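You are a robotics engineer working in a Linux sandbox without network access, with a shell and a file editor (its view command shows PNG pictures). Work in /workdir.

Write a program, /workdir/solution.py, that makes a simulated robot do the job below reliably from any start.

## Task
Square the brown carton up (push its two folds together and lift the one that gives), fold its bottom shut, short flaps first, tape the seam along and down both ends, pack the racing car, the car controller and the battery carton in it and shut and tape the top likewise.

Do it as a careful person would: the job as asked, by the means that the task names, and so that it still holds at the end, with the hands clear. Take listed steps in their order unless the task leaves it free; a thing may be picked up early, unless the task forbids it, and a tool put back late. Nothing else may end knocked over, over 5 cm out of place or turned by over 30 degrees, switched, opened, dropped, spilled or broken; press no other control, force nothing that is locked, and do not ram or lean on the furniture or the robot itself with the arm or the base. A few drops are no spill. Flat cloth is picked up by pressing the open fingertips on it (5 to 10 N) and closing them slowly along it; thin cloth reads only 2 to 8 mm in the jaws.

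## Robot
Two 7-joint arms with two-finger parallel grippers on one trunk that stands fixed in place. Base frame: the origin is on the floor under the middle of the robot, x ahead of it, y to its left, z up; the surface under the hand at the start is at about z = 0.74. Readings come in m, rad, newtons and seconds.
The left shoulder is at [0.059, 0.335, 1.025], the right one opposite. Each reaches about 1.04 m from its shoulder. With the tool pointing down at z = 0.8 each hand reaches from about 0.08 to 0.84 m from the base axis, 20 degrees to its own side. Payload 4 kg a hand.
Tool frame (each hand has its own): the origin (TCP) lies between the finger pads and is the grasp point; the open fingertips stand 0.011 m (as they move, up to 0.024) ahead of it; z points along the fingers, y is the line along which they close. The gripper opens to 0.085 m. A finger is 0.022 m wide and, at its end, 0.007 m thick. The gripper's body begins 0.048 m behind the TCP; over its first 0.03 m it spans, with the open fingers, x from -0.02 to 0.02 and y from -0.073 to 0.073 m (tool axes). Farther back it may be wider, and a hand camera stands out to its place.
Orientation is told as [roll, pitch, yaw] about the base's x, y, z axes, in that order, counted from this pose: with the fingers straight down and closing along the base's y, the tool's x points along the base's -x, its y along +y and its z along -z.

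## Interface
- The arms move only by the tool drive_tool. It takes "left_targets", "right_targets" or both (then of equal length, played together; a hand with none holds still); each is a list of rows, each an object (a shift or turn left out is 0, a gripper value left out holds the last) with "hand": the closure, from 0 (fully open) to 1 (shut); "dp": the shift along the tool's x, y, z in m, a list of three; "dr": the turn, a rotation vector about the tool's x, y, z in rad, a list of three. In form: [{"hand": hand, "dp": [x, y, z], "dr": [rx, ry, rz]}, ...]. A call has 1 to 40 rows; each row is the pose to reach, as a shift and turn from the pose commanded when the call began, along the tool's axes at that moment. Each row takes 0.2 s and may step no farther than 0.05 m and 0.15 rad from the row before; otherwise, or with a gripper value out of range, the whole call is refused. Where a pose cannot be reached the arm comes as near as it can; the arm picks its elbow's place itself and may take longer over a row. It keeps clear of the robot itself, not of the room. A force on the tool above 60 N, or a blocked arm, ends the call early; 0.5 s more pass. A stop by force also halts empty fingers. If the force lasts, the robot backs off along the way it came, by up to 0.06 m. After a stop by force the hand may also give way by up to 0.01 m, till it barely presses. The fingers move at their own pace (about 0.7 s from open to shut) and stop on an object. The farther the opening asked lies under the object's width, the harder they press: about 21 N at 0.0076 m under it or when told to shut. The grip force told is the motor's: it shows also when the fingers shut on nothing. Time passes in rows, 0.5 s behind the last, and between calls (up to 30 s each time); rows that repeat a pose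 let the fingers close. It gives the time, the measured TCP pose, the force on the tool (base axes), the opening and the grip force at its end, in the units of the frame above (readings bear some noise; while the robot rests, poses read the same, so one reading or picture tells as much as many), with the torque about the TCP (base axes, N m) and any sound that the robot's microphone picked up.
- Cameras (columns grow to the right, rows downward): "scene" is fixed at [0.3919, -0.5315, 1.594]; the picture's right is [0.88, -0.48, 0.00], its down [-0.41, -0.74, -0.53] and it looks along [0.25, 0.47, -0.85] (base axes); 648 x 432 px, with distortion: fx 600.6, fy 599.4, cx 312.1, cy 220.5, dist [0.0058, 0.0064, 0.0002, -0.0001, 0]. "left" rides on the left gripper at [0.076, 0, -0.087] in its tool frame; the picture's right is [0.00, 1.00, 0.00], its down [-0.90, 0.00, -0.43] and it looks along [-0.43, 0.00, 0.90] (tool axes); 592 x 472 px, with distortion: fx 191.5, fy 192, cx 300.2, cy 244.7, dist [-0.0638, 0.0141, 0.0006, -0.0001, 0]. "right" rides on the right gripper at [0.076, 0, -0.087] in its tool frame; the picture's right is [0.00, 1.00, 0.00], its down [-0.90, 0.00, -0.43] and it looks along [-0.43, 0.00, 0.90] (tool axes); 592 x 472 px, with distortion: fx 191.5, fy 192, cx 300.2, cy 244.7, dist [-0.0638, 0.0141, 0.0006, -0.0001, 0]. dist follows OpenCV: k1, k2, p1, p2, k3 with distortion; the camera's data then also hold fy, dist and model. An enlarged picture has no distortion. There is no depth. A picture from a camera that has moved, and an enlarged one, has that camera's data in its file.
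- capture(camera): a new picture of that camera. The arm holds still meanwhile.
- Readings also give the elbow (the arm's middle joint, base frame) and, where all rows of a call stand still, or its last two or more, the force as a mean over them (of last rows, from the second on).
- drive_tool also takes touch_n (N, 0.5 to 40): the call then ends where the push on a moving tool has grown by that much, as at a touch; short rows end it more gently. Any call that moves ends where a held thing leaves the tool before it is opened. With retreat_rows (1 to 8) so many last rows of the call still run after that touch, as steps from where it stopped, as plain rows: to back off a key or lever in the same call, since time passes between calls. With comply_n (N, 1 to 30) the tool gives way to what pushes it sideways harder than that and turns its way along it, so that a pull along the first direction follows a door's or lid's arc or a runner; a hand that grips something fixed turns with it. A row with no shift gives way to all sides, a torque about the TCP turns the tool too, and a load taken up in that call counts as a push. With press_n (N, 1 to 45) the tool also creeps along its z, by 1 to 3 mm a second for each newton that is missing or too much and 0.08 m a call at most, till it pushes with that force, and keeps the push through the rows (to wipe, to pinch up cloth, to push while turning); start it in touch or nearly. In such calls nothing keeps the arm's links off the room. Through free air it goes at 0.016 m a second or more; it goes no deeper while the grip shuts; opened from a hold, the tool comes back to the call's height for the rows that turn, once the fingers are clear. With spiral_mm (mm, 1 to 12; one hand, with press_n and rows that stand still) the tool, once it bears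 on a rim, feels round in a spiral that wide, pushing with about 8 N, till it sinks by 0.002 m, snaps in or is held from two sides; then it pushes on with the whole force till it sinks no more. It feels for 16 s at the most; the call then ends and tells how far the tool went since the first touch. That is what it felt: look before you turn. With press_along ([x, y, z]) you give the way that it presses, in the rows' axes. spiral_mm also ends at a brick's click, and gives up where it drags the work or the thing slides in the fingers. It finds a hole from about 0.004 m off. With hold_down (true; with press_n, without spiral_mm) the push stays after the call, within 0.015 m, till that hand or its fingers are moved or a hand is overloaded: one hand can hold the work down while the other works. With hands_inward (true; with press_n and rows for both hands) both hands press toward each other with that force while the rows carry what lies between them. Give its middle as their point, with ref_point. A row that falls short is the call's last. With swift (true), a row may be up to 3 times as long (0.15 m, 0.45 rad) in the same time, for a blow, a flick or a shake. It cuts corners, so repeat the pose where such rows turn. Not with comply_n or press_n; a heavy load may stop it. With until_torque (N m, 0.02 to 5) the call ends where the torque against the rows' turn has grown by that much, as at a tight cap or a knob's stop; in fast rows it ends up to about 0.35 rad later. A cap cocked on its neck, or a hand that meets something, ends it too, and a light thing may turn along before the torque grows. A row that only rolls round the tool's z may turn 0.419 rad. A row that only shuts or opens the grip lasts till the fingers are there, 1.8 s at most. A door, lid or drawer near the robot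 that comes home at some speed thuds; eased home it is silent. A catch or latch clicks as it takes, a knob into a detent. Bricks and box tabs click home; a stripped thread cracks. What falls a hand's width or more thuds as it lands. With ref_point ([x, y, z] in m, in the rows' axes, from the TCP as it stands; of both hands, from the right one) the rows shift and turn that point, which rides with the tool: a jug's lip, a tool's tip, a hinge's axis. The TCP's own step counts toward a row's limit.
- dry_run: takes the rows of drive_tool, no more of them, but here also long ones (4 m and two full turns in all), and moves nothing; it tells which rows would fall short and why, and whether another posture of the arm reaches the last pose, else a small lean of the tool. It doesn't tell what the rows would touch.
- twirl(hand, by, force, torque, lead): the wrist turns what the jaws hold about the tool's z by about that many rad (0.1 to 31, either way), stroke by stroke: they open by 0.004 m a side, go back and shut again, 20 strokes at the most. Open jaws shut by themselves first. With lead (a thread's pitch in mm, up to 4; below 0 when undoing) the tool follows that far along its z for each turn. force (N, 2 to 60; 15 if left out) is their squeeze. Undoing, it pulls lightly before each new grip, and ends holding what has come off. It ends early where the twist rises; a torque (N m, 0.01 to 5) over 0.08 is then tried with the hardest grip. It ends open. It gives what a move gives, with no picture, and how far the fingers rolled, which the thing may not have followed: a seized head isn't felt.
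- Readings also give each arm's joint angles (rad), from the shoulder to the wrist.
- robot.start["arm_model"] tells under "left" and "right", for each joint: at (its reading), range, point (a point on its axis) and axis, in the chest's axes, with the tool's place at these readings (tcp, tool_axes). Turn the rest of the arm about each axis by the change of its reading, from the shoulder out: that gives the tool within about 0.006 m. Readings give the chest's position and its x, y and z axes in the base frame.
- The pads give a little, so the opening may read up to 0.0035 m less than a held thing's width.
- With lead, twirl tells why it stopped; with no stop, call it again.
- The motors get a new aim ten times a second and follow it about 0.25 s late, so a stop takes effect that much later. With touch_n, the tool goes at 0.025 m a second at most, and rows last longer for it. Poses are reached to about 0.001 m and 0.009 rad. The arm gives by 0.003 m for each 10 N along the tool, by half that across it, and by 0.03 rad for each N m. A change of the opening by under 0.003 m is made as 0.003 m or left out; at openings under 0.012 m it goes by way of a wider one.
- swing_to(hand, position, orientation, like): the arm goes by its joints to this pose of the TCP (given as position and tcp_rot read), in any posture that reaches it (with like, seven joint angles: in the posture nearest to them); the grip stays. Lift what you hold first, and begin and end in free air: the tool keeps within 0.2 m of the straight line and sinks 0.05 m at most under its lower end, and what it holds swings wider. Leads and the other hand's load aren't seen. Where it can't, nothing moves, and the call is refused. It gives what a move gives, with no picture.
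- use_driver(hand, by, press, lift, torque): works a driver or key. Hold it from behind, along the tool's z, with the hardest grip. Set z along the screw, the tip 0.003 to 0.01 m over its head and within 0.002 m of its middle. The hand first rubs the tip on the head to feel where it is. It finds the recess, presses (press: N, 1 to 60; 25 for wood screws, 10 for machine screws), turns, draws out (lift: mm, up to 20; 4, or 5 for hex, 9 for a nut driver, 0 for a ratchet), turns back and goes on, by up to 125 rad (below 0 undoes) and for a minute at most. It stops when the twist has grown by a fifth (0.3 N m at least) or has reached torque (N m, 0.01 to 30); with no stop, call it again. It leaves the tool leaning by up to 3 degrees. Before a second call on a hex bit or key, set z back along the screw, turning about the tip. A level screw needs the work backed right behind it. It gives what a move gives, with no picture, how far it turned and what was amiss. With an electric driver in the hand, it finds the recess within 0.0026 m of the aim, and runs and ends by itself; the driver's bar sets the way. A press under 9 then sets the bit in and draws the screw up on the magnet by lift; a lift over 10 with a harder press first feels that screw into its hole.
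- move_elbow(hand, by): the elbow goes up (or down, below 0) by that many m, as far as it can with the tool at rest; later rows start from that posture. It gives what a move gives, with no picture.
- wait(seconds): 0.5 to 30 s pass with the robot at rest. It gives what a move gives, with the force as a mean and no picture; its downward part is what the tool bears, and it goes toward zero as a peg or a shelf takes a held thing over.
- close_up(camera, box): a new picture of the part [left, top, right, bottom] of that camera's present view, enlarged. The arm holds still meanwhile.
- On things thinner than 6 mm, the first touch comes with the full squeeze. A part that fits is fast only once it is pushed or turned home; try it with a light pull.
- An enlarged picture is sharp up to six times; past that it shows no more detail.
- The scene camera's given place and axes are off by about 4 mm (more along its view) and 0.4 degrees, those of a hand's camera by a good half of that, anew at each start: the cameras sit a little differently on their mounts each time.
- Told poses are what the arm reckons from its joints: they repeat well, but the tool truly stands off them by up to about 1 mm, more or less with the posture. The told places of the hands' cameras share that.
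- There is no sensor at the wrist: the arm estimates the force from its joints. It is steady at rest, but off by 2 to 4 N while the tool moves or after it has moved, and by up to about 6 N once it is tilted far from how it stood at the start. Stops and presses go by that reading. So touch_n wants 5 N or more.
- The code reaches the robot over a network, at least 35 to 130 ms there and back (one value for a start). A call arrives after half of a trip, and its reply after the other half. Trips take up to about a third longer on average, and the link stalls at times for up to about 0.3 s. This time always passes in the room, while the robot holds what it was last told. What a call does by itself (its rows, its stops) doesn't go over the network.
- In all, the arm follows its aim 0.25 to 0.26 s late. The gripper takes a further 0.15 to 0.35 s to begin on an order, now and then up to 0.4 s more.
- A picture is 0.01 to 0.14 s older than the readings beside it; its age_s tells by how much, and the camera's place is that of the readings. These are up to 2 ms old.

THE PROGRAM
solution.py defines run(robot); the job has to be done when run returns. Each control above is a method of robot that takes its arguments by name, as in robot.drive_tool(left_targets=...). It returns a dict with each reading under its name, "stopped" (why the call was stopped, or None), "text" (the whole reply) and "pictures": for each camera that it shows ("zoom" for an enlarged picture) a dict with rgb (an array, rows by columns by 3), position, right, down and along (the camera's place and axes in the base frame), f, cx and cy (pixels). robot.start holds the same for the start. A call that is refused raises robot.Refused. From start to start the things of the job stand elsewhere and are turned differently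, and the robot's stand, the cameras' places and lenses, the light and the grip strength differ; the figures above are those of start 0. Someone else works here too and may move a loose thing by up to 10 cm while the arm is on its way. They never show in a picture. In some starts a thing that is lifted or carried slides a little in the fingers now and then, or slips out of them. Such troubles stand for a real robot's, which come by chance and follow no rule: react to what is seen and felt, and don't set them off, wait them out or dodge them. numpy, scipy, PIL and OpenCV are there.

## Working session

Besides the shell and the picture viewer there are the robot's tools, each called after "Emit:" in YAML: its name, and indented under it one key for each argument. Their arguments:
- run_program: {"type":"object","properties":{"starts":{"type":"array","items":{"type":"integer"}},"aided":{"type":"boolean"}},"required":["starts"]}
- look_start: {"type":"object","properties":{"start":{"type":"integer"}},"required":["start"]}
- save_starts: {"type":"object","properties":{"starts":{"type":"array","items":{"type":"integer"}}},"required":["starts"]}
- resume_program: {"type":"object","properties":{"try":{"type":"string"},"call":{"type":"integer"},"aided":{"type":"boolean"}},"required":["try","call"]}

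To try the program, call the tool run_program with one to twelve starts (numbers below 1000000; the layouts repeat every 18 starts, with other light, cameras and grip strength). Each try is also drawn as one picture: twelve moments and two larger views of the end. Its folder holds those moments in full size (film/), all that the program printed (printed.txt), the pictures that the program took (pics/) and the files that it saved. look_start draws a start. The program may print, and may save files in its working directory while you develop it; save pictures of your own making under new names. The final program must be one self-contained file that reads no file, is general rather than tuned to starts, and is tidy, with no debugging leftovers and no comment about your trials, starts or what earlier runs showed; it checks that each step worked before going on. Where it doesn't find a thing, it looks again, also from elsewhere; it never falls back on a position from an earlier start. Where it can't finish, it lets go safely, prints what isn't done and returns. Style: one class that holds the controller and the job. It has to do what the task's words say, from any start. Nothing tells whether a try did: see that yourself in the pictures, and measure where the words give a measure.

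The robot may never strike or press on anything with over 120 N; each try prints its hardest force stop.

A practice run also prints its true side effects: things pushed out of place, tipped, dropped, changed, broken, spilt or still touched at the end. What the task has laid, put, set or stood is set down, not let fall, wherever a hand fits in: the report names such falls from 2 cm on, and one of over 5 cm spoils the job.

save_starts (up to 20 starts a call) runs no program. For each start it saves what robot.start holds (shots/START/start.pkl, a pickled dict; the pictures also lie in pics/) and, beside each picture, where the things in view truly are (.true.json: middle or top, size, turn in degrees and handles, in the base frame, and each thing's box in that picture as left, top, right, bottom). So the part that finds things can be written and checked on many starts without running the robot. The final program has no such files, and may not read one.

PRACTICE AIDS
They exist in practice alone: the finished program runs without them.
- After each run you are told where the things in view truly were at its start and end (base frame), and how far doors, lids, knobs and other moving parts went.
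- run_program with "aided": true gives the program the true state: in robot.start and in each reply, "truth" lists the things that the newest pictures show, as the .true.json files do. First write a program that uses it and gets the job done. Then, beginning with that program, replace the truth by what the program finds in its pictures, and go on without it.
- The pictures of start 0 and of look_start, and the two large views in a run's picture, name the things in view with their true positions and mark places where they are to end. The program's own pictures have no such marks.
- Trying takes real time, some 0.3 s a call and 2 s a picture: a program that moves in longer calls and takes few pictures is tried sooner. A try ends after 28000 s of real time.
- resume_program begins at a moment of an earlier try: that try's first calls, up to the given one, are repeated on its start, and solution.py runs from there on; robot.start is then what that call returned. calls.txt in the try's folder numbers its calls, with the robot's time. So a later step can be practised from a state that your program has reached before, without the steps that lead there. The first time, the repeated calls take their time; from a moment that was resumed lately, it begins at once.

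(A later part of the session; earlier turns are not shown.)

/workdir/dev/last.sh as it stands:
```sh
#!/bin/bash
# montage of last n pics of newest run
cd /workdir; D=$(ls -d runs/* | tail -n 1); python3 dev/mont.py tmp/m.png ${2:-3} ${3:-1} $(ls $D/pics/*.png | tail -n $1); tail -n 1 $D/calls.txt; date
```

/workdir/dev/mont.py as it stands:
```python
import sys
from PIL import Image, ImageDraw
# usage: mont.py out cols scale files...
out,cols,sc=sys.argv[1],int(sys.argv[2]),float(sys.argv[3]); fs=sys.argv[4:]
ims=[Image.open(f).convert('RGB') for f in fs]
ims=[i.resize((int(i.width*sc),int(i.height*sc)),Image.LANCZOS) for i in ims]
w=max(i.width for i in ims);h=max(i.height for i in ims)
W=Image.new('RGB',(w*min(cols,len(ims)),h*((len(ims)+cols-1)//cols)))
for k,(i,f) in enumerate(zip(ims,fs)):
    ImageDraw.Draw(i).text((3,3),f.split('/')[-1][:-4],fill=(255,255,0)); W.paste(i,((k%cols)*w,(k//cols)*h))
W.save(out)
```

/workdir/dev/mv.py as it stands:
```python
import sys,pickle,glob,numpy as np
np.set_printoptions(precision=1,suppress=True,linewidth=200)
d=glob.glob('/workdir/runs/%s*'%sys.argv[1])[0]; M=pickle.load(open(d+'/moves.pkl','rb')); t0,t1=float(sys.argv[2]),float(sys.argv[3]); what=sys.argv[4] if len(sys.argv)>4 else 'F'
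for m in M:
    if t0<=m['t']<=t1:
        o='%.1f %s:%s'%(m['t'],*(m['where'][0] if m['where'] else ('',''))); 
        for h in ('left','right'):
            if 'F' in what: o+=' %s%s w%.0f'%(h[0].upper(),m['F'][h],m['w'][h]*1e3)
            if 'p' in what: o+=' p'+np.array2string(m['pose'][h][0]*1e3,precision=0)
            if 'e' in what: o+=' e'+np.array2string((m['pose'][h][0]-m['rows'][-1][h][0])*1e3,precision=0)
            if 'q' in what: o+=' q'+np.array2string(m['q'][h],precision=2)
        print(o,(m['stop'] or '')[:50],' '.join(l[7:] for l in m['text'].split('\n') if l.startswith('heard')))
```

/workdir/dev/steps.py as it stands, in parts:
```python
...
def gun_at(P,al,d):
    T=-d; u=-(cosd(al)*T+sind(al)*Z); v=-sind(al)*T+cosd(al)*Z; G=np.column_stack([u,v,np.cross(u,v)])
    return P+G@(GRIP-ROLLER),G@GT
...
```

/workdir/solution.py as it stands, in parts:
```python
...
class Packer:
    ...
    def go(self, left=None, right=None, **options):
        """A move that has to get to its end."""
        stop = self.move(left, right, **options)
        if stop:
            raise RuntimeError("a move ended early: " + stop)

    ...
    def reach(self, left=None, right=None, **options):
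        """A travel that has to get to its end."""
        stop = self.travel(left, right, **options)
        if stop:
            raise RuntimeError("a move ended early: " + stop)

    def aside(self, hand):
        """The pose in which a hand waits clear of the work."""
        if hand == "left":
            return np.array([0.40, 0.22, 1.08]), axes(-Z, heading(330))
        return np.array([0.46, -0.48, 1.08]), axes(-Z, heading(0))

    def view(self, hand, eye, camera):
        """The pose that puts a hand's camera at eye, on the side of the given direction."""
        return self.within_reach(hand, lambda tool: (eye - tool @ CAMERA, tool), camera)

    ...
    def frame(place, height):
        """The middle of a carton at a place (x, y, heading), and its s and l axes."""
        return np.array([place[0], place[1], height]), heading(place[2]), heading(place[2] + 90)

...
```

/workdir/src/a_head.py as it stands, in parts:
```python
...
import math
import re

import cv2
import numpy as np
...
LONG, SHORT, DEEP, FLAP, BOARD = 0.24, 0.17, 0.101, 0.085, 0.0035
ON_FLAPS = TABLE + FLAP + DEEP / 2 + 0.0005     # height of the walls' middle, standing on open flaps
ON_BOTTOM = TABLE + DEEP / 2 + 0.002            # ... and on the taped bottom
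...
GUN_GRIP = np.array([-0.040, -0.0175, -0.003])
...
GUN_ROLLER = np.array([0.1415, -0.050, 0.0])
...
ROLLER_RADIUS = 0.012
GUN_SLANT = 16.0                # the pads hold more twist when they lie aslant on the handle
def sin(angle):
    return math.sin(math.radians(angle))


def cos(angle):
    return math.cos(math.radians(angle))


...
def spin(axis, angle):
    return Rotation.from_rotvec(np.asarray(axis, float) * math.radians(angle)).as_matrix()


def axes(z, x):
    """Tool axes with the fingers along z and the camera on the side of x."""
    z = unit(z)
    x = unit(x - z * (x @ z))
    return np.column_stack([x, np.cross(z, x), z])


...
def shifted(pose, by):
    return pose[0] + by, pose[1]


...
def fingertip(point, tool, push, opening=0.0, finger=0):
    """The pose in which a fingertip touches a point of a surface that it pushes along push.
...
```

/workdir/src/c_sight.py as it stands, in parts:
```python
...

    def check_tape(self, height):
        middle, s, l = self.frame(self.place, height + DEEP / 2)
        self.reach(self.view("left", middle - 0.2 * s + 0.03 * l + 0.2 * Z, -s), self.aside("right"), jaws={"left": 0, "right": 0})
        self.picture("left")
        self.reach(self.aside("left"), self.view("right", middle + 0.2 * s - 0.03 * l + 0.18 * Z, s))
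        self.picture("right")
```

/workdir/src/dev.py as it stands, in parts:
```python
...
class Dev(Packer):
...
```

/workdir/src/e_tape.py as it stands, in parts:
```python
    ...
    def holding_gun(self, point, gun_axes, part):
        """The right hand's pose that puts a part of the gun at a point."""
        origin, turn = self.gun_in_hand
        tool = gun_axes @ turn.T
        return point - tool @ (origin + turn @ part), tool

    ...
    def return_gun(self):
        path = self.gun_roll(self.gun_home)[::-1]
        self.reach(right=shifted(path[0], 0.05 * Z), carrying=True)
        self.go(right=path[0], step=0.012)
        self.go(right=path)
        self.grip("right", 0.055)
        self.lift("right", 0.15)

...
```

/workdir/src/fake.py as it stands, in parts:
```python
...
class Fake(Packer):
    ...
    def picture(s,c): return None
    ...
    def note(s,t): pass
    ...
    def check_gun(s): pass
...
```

View /workdir/tmp/m.png

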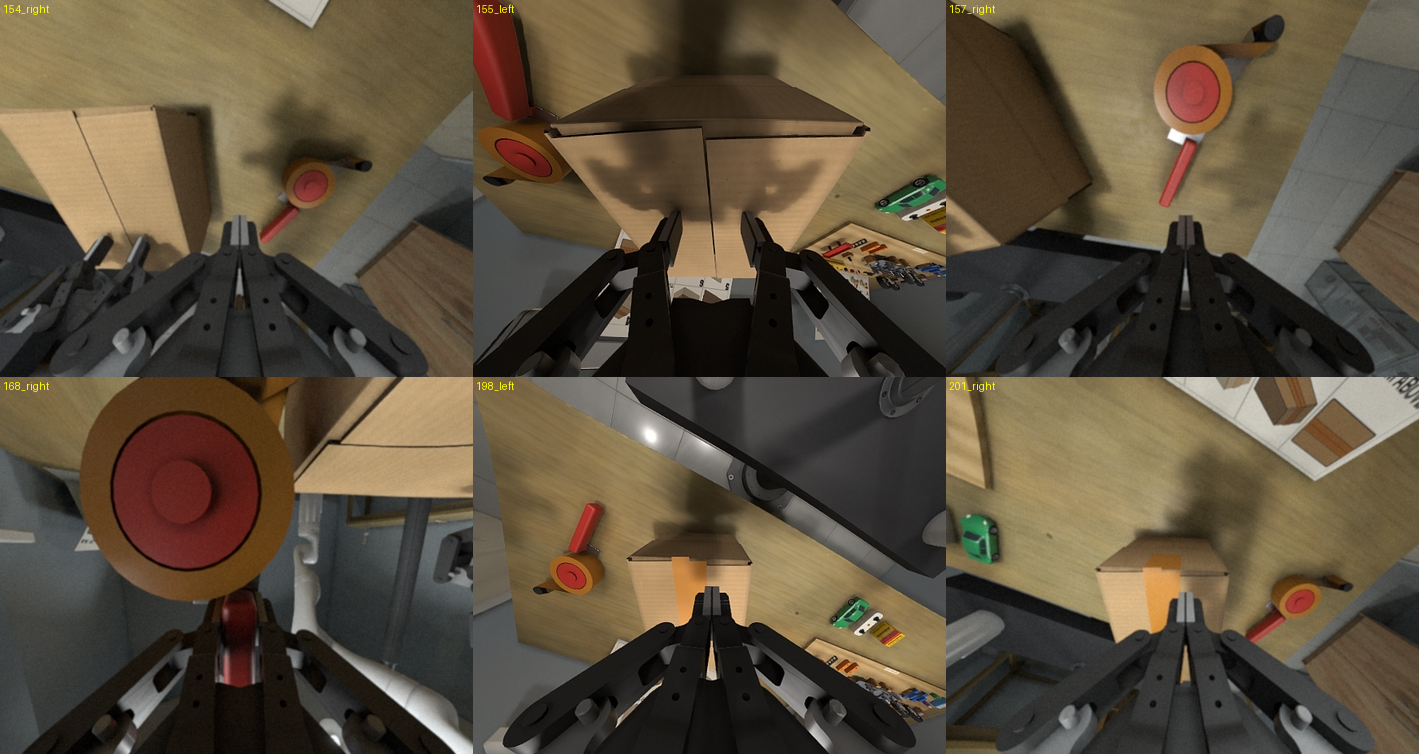

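```bash
cd /workdir; python3 - <<'E'
from PIL import Image
import glob
d='runs/051_start8/pics/'
a=Image.open(d+'198_left.png').crop((180,170,380,330)).resize((700,560),Image.LANCZOS); b=Image.open(d+'201_right.png').crop((170,170,370,330)).resize((700,560),Image.LANCZOS)
W=Image.new('RGB',(1400,560)); W.paste(a,(0,0)); W.paste(b,(700,0)); W.save('tmp/m.png')
E
python3 dev/mv.py 051_start8 255 300 Fe; tail -n 22 runs/038_start13/printed.txt | cut -c1-150; grep -n " 2[5-8][0-9]\.[0-9] s" runs/051_start8/calls.txt | tr '\n' ';'; grep -n "def tape_seam" solution.py
```

```text
257.1 tape_seam:619 L[-1.2  0.8 12.9] w51 e[ 2. -1. 13.] R[2.3 0.7 0.6] w22 e[-0. -1.  0.]  
258.7 tape_seam:621 L[-1.3  0.7 12.8] w51 e[ 2. -1. 13.] R[ 7.1  4.8 -1.5] w23 e[1. 0. 2.]  
261.9 tape_seam:623 L[-1.3  0.6 12.6] w51 e[ 2. -2. 13.] R[ 6.4  1.8 -2.7] w23 e[1. 0. 1.]  rip, rip
263.6 tape_seam:625 L[-1.3  0.6 12.5] w51 e[ 2. -2. 13.] R[4.8 2.8 1.4] w22 e[0. 0. 3.]  rip
267.0 tape_seam:627 L[-1.1  0.6 12.7] w51 e[ 2. -2. 13.] R[3.5 0.6 7.7] w22 e[-1.  1.  5.]  rip, rip
268.7 tape_seam:629 L[-4.   1.6 -2.4] w49 e[  70. -145.  -15.] R[ 2.9  0.9 -0.6] w22 e[-1.  1.  5.] stopped in row 3 (left hand): the held thing left  
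271.1 tape_seam:629 L[-2.2  2.  -1.2] w49 e[-1. -0.  0.] R[ 0.3  1.4 11.6] w22 e[-1.  1.  5.]  
275.0 tape_seam:630 L[-2.3  2.  -1.4] w49 e[-1. -0.  0.] R[2.3 1.1 6.2] w23 e[1. 0. 1.]  rip, rip
277.8 tape_seam:633 L[ 0.7 -0.6 -1.3] w49 e[-1.  0.  1.] R[1.9 1.7 6.1] w23 e[1. 0. 1.]  
279.2 tape_seam:634 L[-2.2  0.1  8.3] w50 e[-0.  1.  8.] R[2.1 1.7 5.9] w23 e[1. 0. 1.]  
281.2 tape_seam:635 L[-2.4  0.6  9.1] w50 e[-0.  1.  7.] R[1.3 2.1 3.7] w23 e[-0. -0. -0.]  rip
282.9 tape_seam:637 L[-2.1  0.2  8.5] w50 e[-0.  1.  7.] R[-0.3  0.3  7.8] w23 e[-1. -0.  0.]  
285.9 tape_seam:639 L[-2.2  0.   8.5] w50 e[-0.  1.  7.] R[ 4.5  3.1 12.8] w31 e[1. 1. 2.]  rip
287.1 tape_seam:641 L[-2.1 -0.1  8.6] w50 e[-0.  1.  7.] R[-0.2  2.2 11.8] w34 e[-1.  1.  2.]  rip
288.0 tape_seam:643 L[-2.   0.   8.6] w50 e[0. 1. 7.] R[-1.2  2.2 13.1] w35 e[-0.  0.  3.]  
288.8 tape_seam:643 L[-1.8 -0.4  8.4] w50 e[0. 1. 7.] R[-1.4  0.8 13.2] w36 e[-1.  1.  3.]  rip
289.7 tape_seam:643 L[-1.8 -0.2  8.4] w50 e[0. 1. 7.] R[-1.2 -0.4 15. ] w37 e[-1.  1.  4.]  
290.5 tape_seam:643 L[-1.5 -0.1  8.4] w50 e[0. 1. 7.] R[-2.8  0.6 14.7] w38 e[-0.  1.  5.]  
291.8 tape_seam:647 L[-1.8  0.   8.7] w50 e[0. 1. 7.] R[3.9 2.4 8.9] w38 e[2. 0. 1.]  
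294.8 tape_seam:648 L[-1.1  1.2 -1.2] w49 e[ 0. -1.  1.] R[4.2 2.3 8.1] w38 e[1. 0. 2.]  
297.1 tape_seam:649 L[-1.5  1.6 -0.8] w49 e[ 0. -1.  1.] R[ 1.1  0.6 -2.3] w23 e[ 1. -0. -2.]  snap
held t241.4  L [ 0.2 -1.3 15.7] R [-1.   2.8 -2.6] M-0.31 w 0.022 (array([ 38., -17.,   1.]), 0.6)
[ 0.5406 -0.1435  0.876 ] [0.996  0.0898 0.    ]
corner t244.2  L [ 0.4 -1.7 15.5] R [-1.1  1.6 -4.8] M-0.04 w 0.022 (array([ 39., -17.,   0.]), 0.8)
down0.0020 t245.5 heard: rip L [ 0.7 -1.7 15.3] R [-4.4  3.  -2.8] M0.29 w 0.022 (array([ 39., -17.,   0.]), 0.0)
down0.0030 t246.9 heard: rip L [ 0.8 -1.7 15.4] R [-6.6  1.5 -3.5] M0.32 w 0.022 (array([ 38., -17.,  -0.]), -0.7)
down0.0040 t248.3  L [ 1.1 -1.8 15.2] R [-7.   1.9 -4.2] M0.36 w 0.022 (array([ 39., -17.,  -1.]), -0.8)
down0.0050 t249.7 heard: rip L [ 1.2 -1.7 15.2] R [-6.9  1.8 -3.7] M0.44 w 0.0223 (array([ 38., -16.,  -1.]), -0.7)
down0.0065 t251.0  L [ 1.8 -2.1 15.1] R [-9.   2.7 -4. ] M0.56 w 0.0223 (array([ 38., -16.,  -1.]), -0.8)
down0.0080 t252.4  L [ 2.4 -2.3 15.1] R [-7.8  3.2 -1.6] M0.37 w 0.0229 (array([ 38., -15.,  -1.]), -0.7)
down0.0100 t253.8  L [ 2.9 -2.5 14.7] R [-10.3   3.7  -2.5] M0.55 w 0.0229 (array([ 38., -16.,  -1.]), -0.8)
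al42 t256.9  L [ 1.8 -2.  15.4] R [ 0.   3.  -5.3] M0.04 w 0.0229 (array([ 38., -15.,  -0.]), -0.4)
al48 t257.9  L [ 1.9 -2.2 15.1] R [ 0.3  2.4 -4.4] M-0.03 w 0.0229 (array([ 39., -16.,  -1.]), -0.5)
al54 t258.9  L [ 2.2 -2.2 15. ] R [-5.1  2.2 -1.1] M0.38 w 0.0229 (array([ 38., -15.,   0.]), 0.0)
off t260.3  L [ 1.7 -1.8 15.4] R [ 0.5  3.5 -4.7] M0.03 w 0.0229 (array([ 38., -16.,   0.]), -0.2)
[ 0.5426 -0.1435  0.876 ] [0.996  0.0896 0.    ]
130:130 250.5 s drive_tool;131:131 251.7 s drive_tool;132:132 254.5 s drive_tool;133:133 257.1 s drive_tool;134:134 257.3 s capture;135:135 258.7 s drive_tool;136:136 261.9 s drive_tool;137:137 263.6 s drive_tool;138:138 267.0 s drive_tool;139:139 268.7 s drive_tool;140:140 271.1 s drive_tool;141:141 275.0 s drive_tool;142:142 277.8 s drive_tool;143:143 279.2 s drive_tool;144:144 281.2 s drive_tool;145:145 282.9 s drive_tool;146:146 285.9 s drive_tool;147:147 287.1 s drive_tool;148:148 288.0 s drive_tool;149:149 288.8 s drive_tool;150:150 289.7 s drive_tool;602:    def tape_seam(self, place, height):
```

View /workdir/tmp/m.png

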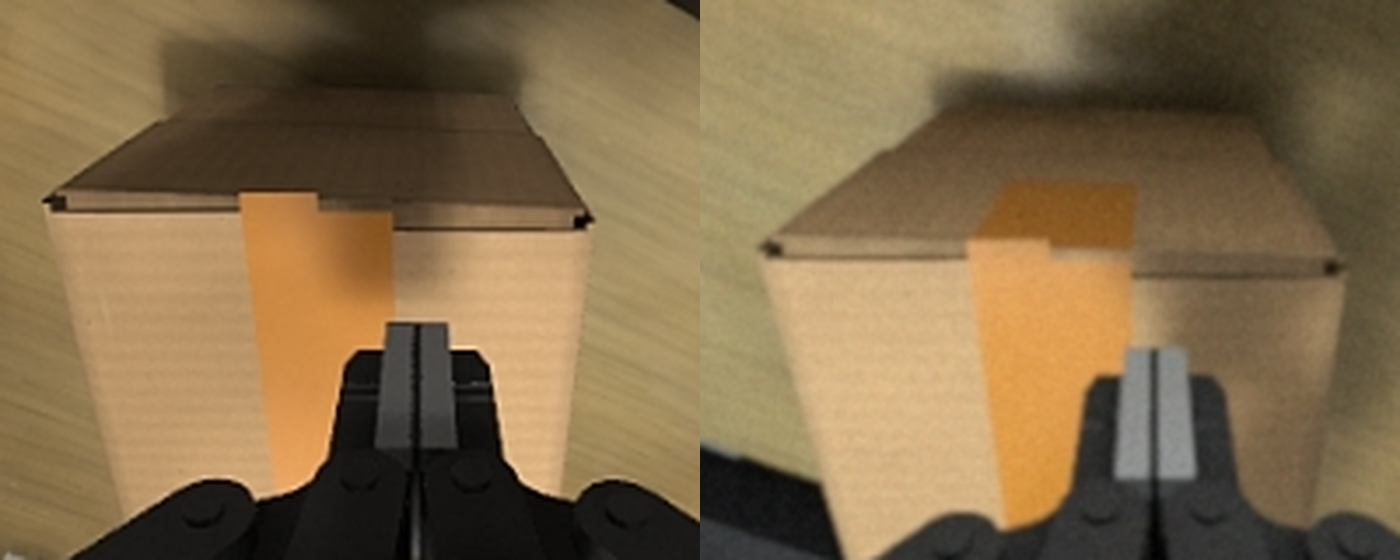

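```bash
cd /workdir; python3 - <<'E'
s=open('src/e_tape.py').read()
i=s.index('    def tape_seam')
s=s[:i]+'''    def gun_at(self, seam, along, rise, angle, across=0.0):
        """The pose with the roller's axis at a point of a seam and the handle at an angle above level."""
        top, s, l = seam
        head, back = cos(angle) * s - sin(angle) * Z, sin(angle) * s + cos(angle) * Z
        gun_axes = np.column_stack([head, back, np.cross(head, back)])
        return self.holding_gun(top + along * s + rise * Z + across * l, gun_axes, GUN_ROLLER)

    def tape_far_wall(self, seam):
        """Tack the tape low on the far wall and roll it up and over the edge."""
        gun, wall = partial(self.gun_at, seam), END + ROLLER_RADIUS
        self.reach(right=gun(wall - 0.02, 0.03, 60, -0.15), carrying=True)
        self.go(right=[gun(wall + 0.012, 0.02, 70), gun(wall + 0.012, -0.066, 80), gun(wall + 0.008, -0.066, 90)], carrying=True)
        self.check_gun()
        self.go(right=gun(wall - 0.011, -0.066, 90), step=0.006)
        self.note("pressed")
        self.go(right=gun(wall - 0.013, -0.002, 90), step=0.005)
        self.note("wall")
        self.go(right=[gun(END + (ROLLER_RADIUS - press) * cos(angle), (ROLLER_RADIUS - press) * sin(angle), 90)
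                       for angle, press in ((0, 0.011), (20, 0.007), (40, 0.003), (60, 0.002), (90, 0.003))])
        self.note("corner")

    def tape_top(self, seam):
        """Roll the tape along the seam. The left hand changes to behind the gun on the way."""
        gun, (top, s, l) = partial(self.gun_at, seam), seam
        self.go(right=gun(0.04, ROLLER_RADIUS - 0.003, 82), step=0.008)
        self.note("top")
        self.leave_flaps(l)
        self.go(right=[gun(0.04 - 0.125 * k, ROLLER_RADIUS - 0.003 - 0.004 * k, 82 - 40 * k) for k in np.linspace(0, 1, 16)])
        self.note("top2")
        behind = fingertip(top + 0.06 * s + 0.02 * l, axes(-Z, -s), -Z, 0.05)
        self.go(left=[shifted(behind, 0.05 * Z + 0.15 * l), shifted(behind, 0.03 * Z)], jaws={"left": 0.05})
        self.go(left=shifted(behind, -0.010 * Z), step=0.01)
        self.go(right=[gun(-0.085 - (END - 0.085) * k, ROLLER_RADIUS - 0.007, 42 - 14 * k) for k in np.linspace(0, 1, 7)])
        self.note("edge")

    def leave_flaps(self, l):
        self.go([shifted(self.goal["left"], 0.04 * Z), shifted(self.goal["left"], 0.07 * Z + 0.19 * l)], jaws={"left": 0.06})

    def tape_near_wall(self, seam):
        """Roll the tape down the near wall and tip the blade onto it there.

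        The roller goes round the edge at a distance, or it would wedge itself on top.
        """
        gun, wall = partial(self.gun_at, seam), -END - ROLLER_RADIUS
        self.go(right=[gun(wall + 0.004, 0.010, 26), gun(wall - 0.005, 0.006, 24), gun(wall - 0.005, -0.007, 22)], step=0.005)
        self.note("round")
        self.go(right=gun(wall + 0.006, -0.007, 22), step=0.004)
        self.note("in")
        self.go(right=gun(wall + 0.008, -0.056, 22), step=0.005)
        self.note("down")
        self.go(right=gun(wall + 0.003, -0.056, 46))
        for angle in (50, 53, 56, 59):
            self.go(right=gun(wall + 0.003, -0.056, angle))
            self.note("cut%d" % angle)
            if "snap" in self.state["text"]:
                break
        self.go(right=gun(wall - 0.025, -0.05, angle), step=0.01)
        self.leave_flaps(seam[2])
        self.go(right=[gun(wall - 0.02, 0.03, 60), gun(-0.05, 0.04, 50, -0.16)], carrying=True)
        self.note("off")

    def tape_seam(self, place, height):
        seam = self.frame(place, height + (DEEP + BOARD) / 2)
        self.tape_far_wall(seam)
        self.tape_top(seam)
        self.tape_near_wall(seam)
'''
open('src/e_tape.py','w').write(s)
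s=open('src/a_head.py').read()
s=s.replace("import re\n","import re\nfrom functools import partial\n").replace("ON_FLAPS =","END = (LONG + BOARD) / 2                        # from its middle to the outside of an end wall\nON_FLAPS =",1)
open('src/a_head.py','w').write(s)
s=open('src/c_sight.py').read()
i=s.index('    def check_tape')
s=s[:i]+'''    def check_tape(self, height):
        middle, s, l = self.frame(self.place, height + DEEP / 2)
        self.reach(self.view("left", middle - 0.21 * s - 0.02 * l + 0.15 * Z, -l), self.aside("right"), jaws={"left": 0, "right": 0})
        self.picture("left")
        self.reach(self.aside("left"), self.view("right", middle + 0.21 * s - 0.02 * l + 0.15 * Z, -l))
        self.picture("right")
'''
open('src/c_sight.py','w').write(s)
E
python3 src/fake.py 8
cat > src/x1.py <<'E'
def run(robot):
    s=Dev(robot); s.place=(0.4679,-0.1722,25.5); s.gun_home=(0.538,-0.478,-14.0)
    turn=(np.diag([1.0,-1.0,-1.0])@spin(Y,GUN_SLANT)).T; s.gun_in_hand=(-turn@GUN_GRIP,turn)
    try:
        s.tape_near_wall(s.frame(s.place,ON_FLAPS+(DEEP+BOARD)/2)); s.return_gun(); s.check_tape(ON_FLAPS)
    finally: pickle.dump(s.moves,open('moves.pkl','wb'))
E
cat src/[a-g]_*.py src/dev.py src/x1.py > solution.py
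```

```text
start 8
  close ('fold_flaps', 547) 0.115
  ! ('turn_over', 498) left miss 0.004 wrist 0.260 [ 0.72  0.9   0.48  2.49 -2.3   1.55  3.01]
  close ('fold_flaps', 547) 0.115
  t521
```

Emit:
resume_program:
  try: "051_start8"
  call: 144
  aided: true

```text
start 8: the program ran to its end; ended at 321 s after 20 calls; force stops 0; side effects: none; picture: runs/052_start8/film.png
truly, at the start (base frame, m): racing car middle [0.407, 0.065, 0.758], turned 96.0 degrees; brown carton inside top [0.599, -0.01, 0.828], turned -119.0 degrees; car controller middle [0.515, 0.179, 0.756], turned -117.0 degrees; battery carton middle [0.787, 0.203, 0.766], turned -27.0 degrees; spoiler middle [0.615, 0.355, 0.771], turned -90.0 degrees; brown carton back bottom flap middle [0.474, -0.135, 0.752], turned to 0.0 degrees (shut 90.0, open 0.0); brown carton right bottom flap middle [0.461, -0.168, 0.745], turned to -0.0 degrees (shut 90.0, open 0.0); brown carton back wall middle [0.557, -0.18, 0.752], turned to 178.0 degrees (shut 90.0, open 0.0); lamp bar middle [0.57, 0.428, 0.76], turned -90.0 degrees; brown carton right wall middle [0.54, -0.211, 0.745], turned to 2.0 degrees (shut 90.0, open 0.0); brown carton left bottom flap middle [0.576, 0.043, 0.749], turned to 0.0 degrees (shut 90.0, open 0.0); aerial tube middle [0.65, 0.485, 0.818], turned -90.0 degrees; brown carton front bottom flap middle [0.556, 0.014, 0.742], turned to 0.0 degrees (shut 90.0, open 0.0); bumper middle [0.57, 0.492, 0.762], turned -90.0 degrees; brown carton back top flap middle [0.639, -0.225, 0.752], turned to 0.0 degrees (shut 90.0, open 0.0); brown carton right top flap middle [0.619, -0.254, 0.745], turned to -0.0 degrees (shut 90.0, open 0.0)
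truly, at the end (base frame, m): brown carton middle [0.433, -0.093, 0.876], turned -154.0 degrees; racing car middle [0.375, 0.31, 0.758], turned 0.0 degrees; brown carton inside top [0.471, -0.171, 0.921], turned -154.0 degrees; car controller middle [0.375, 0.4, 0.756], turned -180.0 degrees; battery carton middle [0.375, 0.49, 0.766], turned -180.0 degrees; brown carton left wall middle [0.578, -0.119, 0.876], turned to 87.8 degrees (shut 90.0, open 0.0); brown carton left bottom flap middle [0.538, -0.136, 0.923], turned to 90.0 degrees (shut 90.0, open 0.0); brown carton front bottom flap middle [0.452, -0.131, 0.927], turned to 90.2 degrees (shut 90.0, open 0.0); brown carton left top flap middle [0.578, -0.119, 0.787], turned to -0.0 degrees (shut 90.0, open 0.0); brown carton back bottom flap middle [0.485, -0.213, 0.927], turned to 90.2 degrees (shut 90.0, open 0.0); brown carton back wall middle [0.504, -0.251, 0.876], turned to 92.2 degrees (shut 90.0, open 0.0); brown carton right bottom flap middle [0.398, -0.208, 0.923], turned to 90.0 degrees (shut 90.0, open 0.0); brown carton back top flap middle [0.503, -0.251, 0.783], turned to 1.0 degrees (shut 90.0, open 0.0); carton leaflet middle [0.921, -0.131, 0.873], turned -90.0 degrees; brown carton right wall middle [0.359, -0.225, 0.876], turned to 87.8 degrees (shut 90.0, open 0.0); brown carton right top flap middle [0.359, -0.225, 0.787], turned to 0.0 degrees (shut 90.0, open 0.0)
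truly, parts that move: brown carton back bottom flap turns from 90 (shut) to 0 (open) degrees: 0 at the start, -1.3 to 90.3 on the way, 90.2 at the end; brown carton right bottom flap turns from 90 (shut) to 0 (open) degrees: -0 at the start, -0 to 96.3 on the way, 90 at the end; brown carton back wall turns from 90 (shut) to 0 (open) degrees: 178 at the start, 87.9 to 178 on the way, 92.2 at the end; brown carton right wall turns from 90 (shut) to 0 (open) degrees: 2 at the start, 2 to 92.1 on the way, 87.8 at the end; brown carton left bottom flap turns from 90 (shut) to 0 (open) degrees: 0 at the start, 0 to 90 on the way, 90 at the end; brown carton front bottom flap turns from 90 (shut) to 0 (open) degrees: 0 at the start, -1.5 to 90.3 on the way, 90.2 at the end; brown carton back top flap turns from 90 (shut) to 0 (open) degrees: 0 at the start, -1.8 to 1.9 on the way, 1 at the end; brown carton right top flap turns from 90 (shut) to 0 (open) degrees: -0 at the start, -0 to 0.1 on the way, 0 at the end
   round t284 L [-2.2  0.2  8.9] R [2.3 1.5 5.1] w 50.0 25.5 
   in t285 L [-2.2  0.2  8.6] R [ 2.4  1.5 -1.4] w 50.0 25.2 
   down t288 L [-2.1  0.3  9. ] R [8.6 4.8 4.3] w 50.0 28.9 snap
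   cut50 t290 L [-2.   0.2  8.6] R [ 0.4  1.6 -2.1] w 50.0 22.9 
   cut53 t291 L [-2.2  0.   8.6] R [ 0.3  2.  -1.2] w 50.0 22.9 
   cut56 t292 L [-0.9  0.1  8.5] R [-4.  -0.5  1.8] w 50.0 22.9 
   cut59 t293 L [0.1 1.1 9.1] R [-8.3 -3.1  5.3] w 50.0 22.9 
   off t300 L [-2.2  2.5  0.1] R [ 0.7  0.7 -3. ] w 59.9 22.9
```

```bash
cd /workdir; dev/last.sh 2 2 1.1
```

```text
164 321.4 s capture
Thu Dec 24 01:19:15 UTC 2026
```

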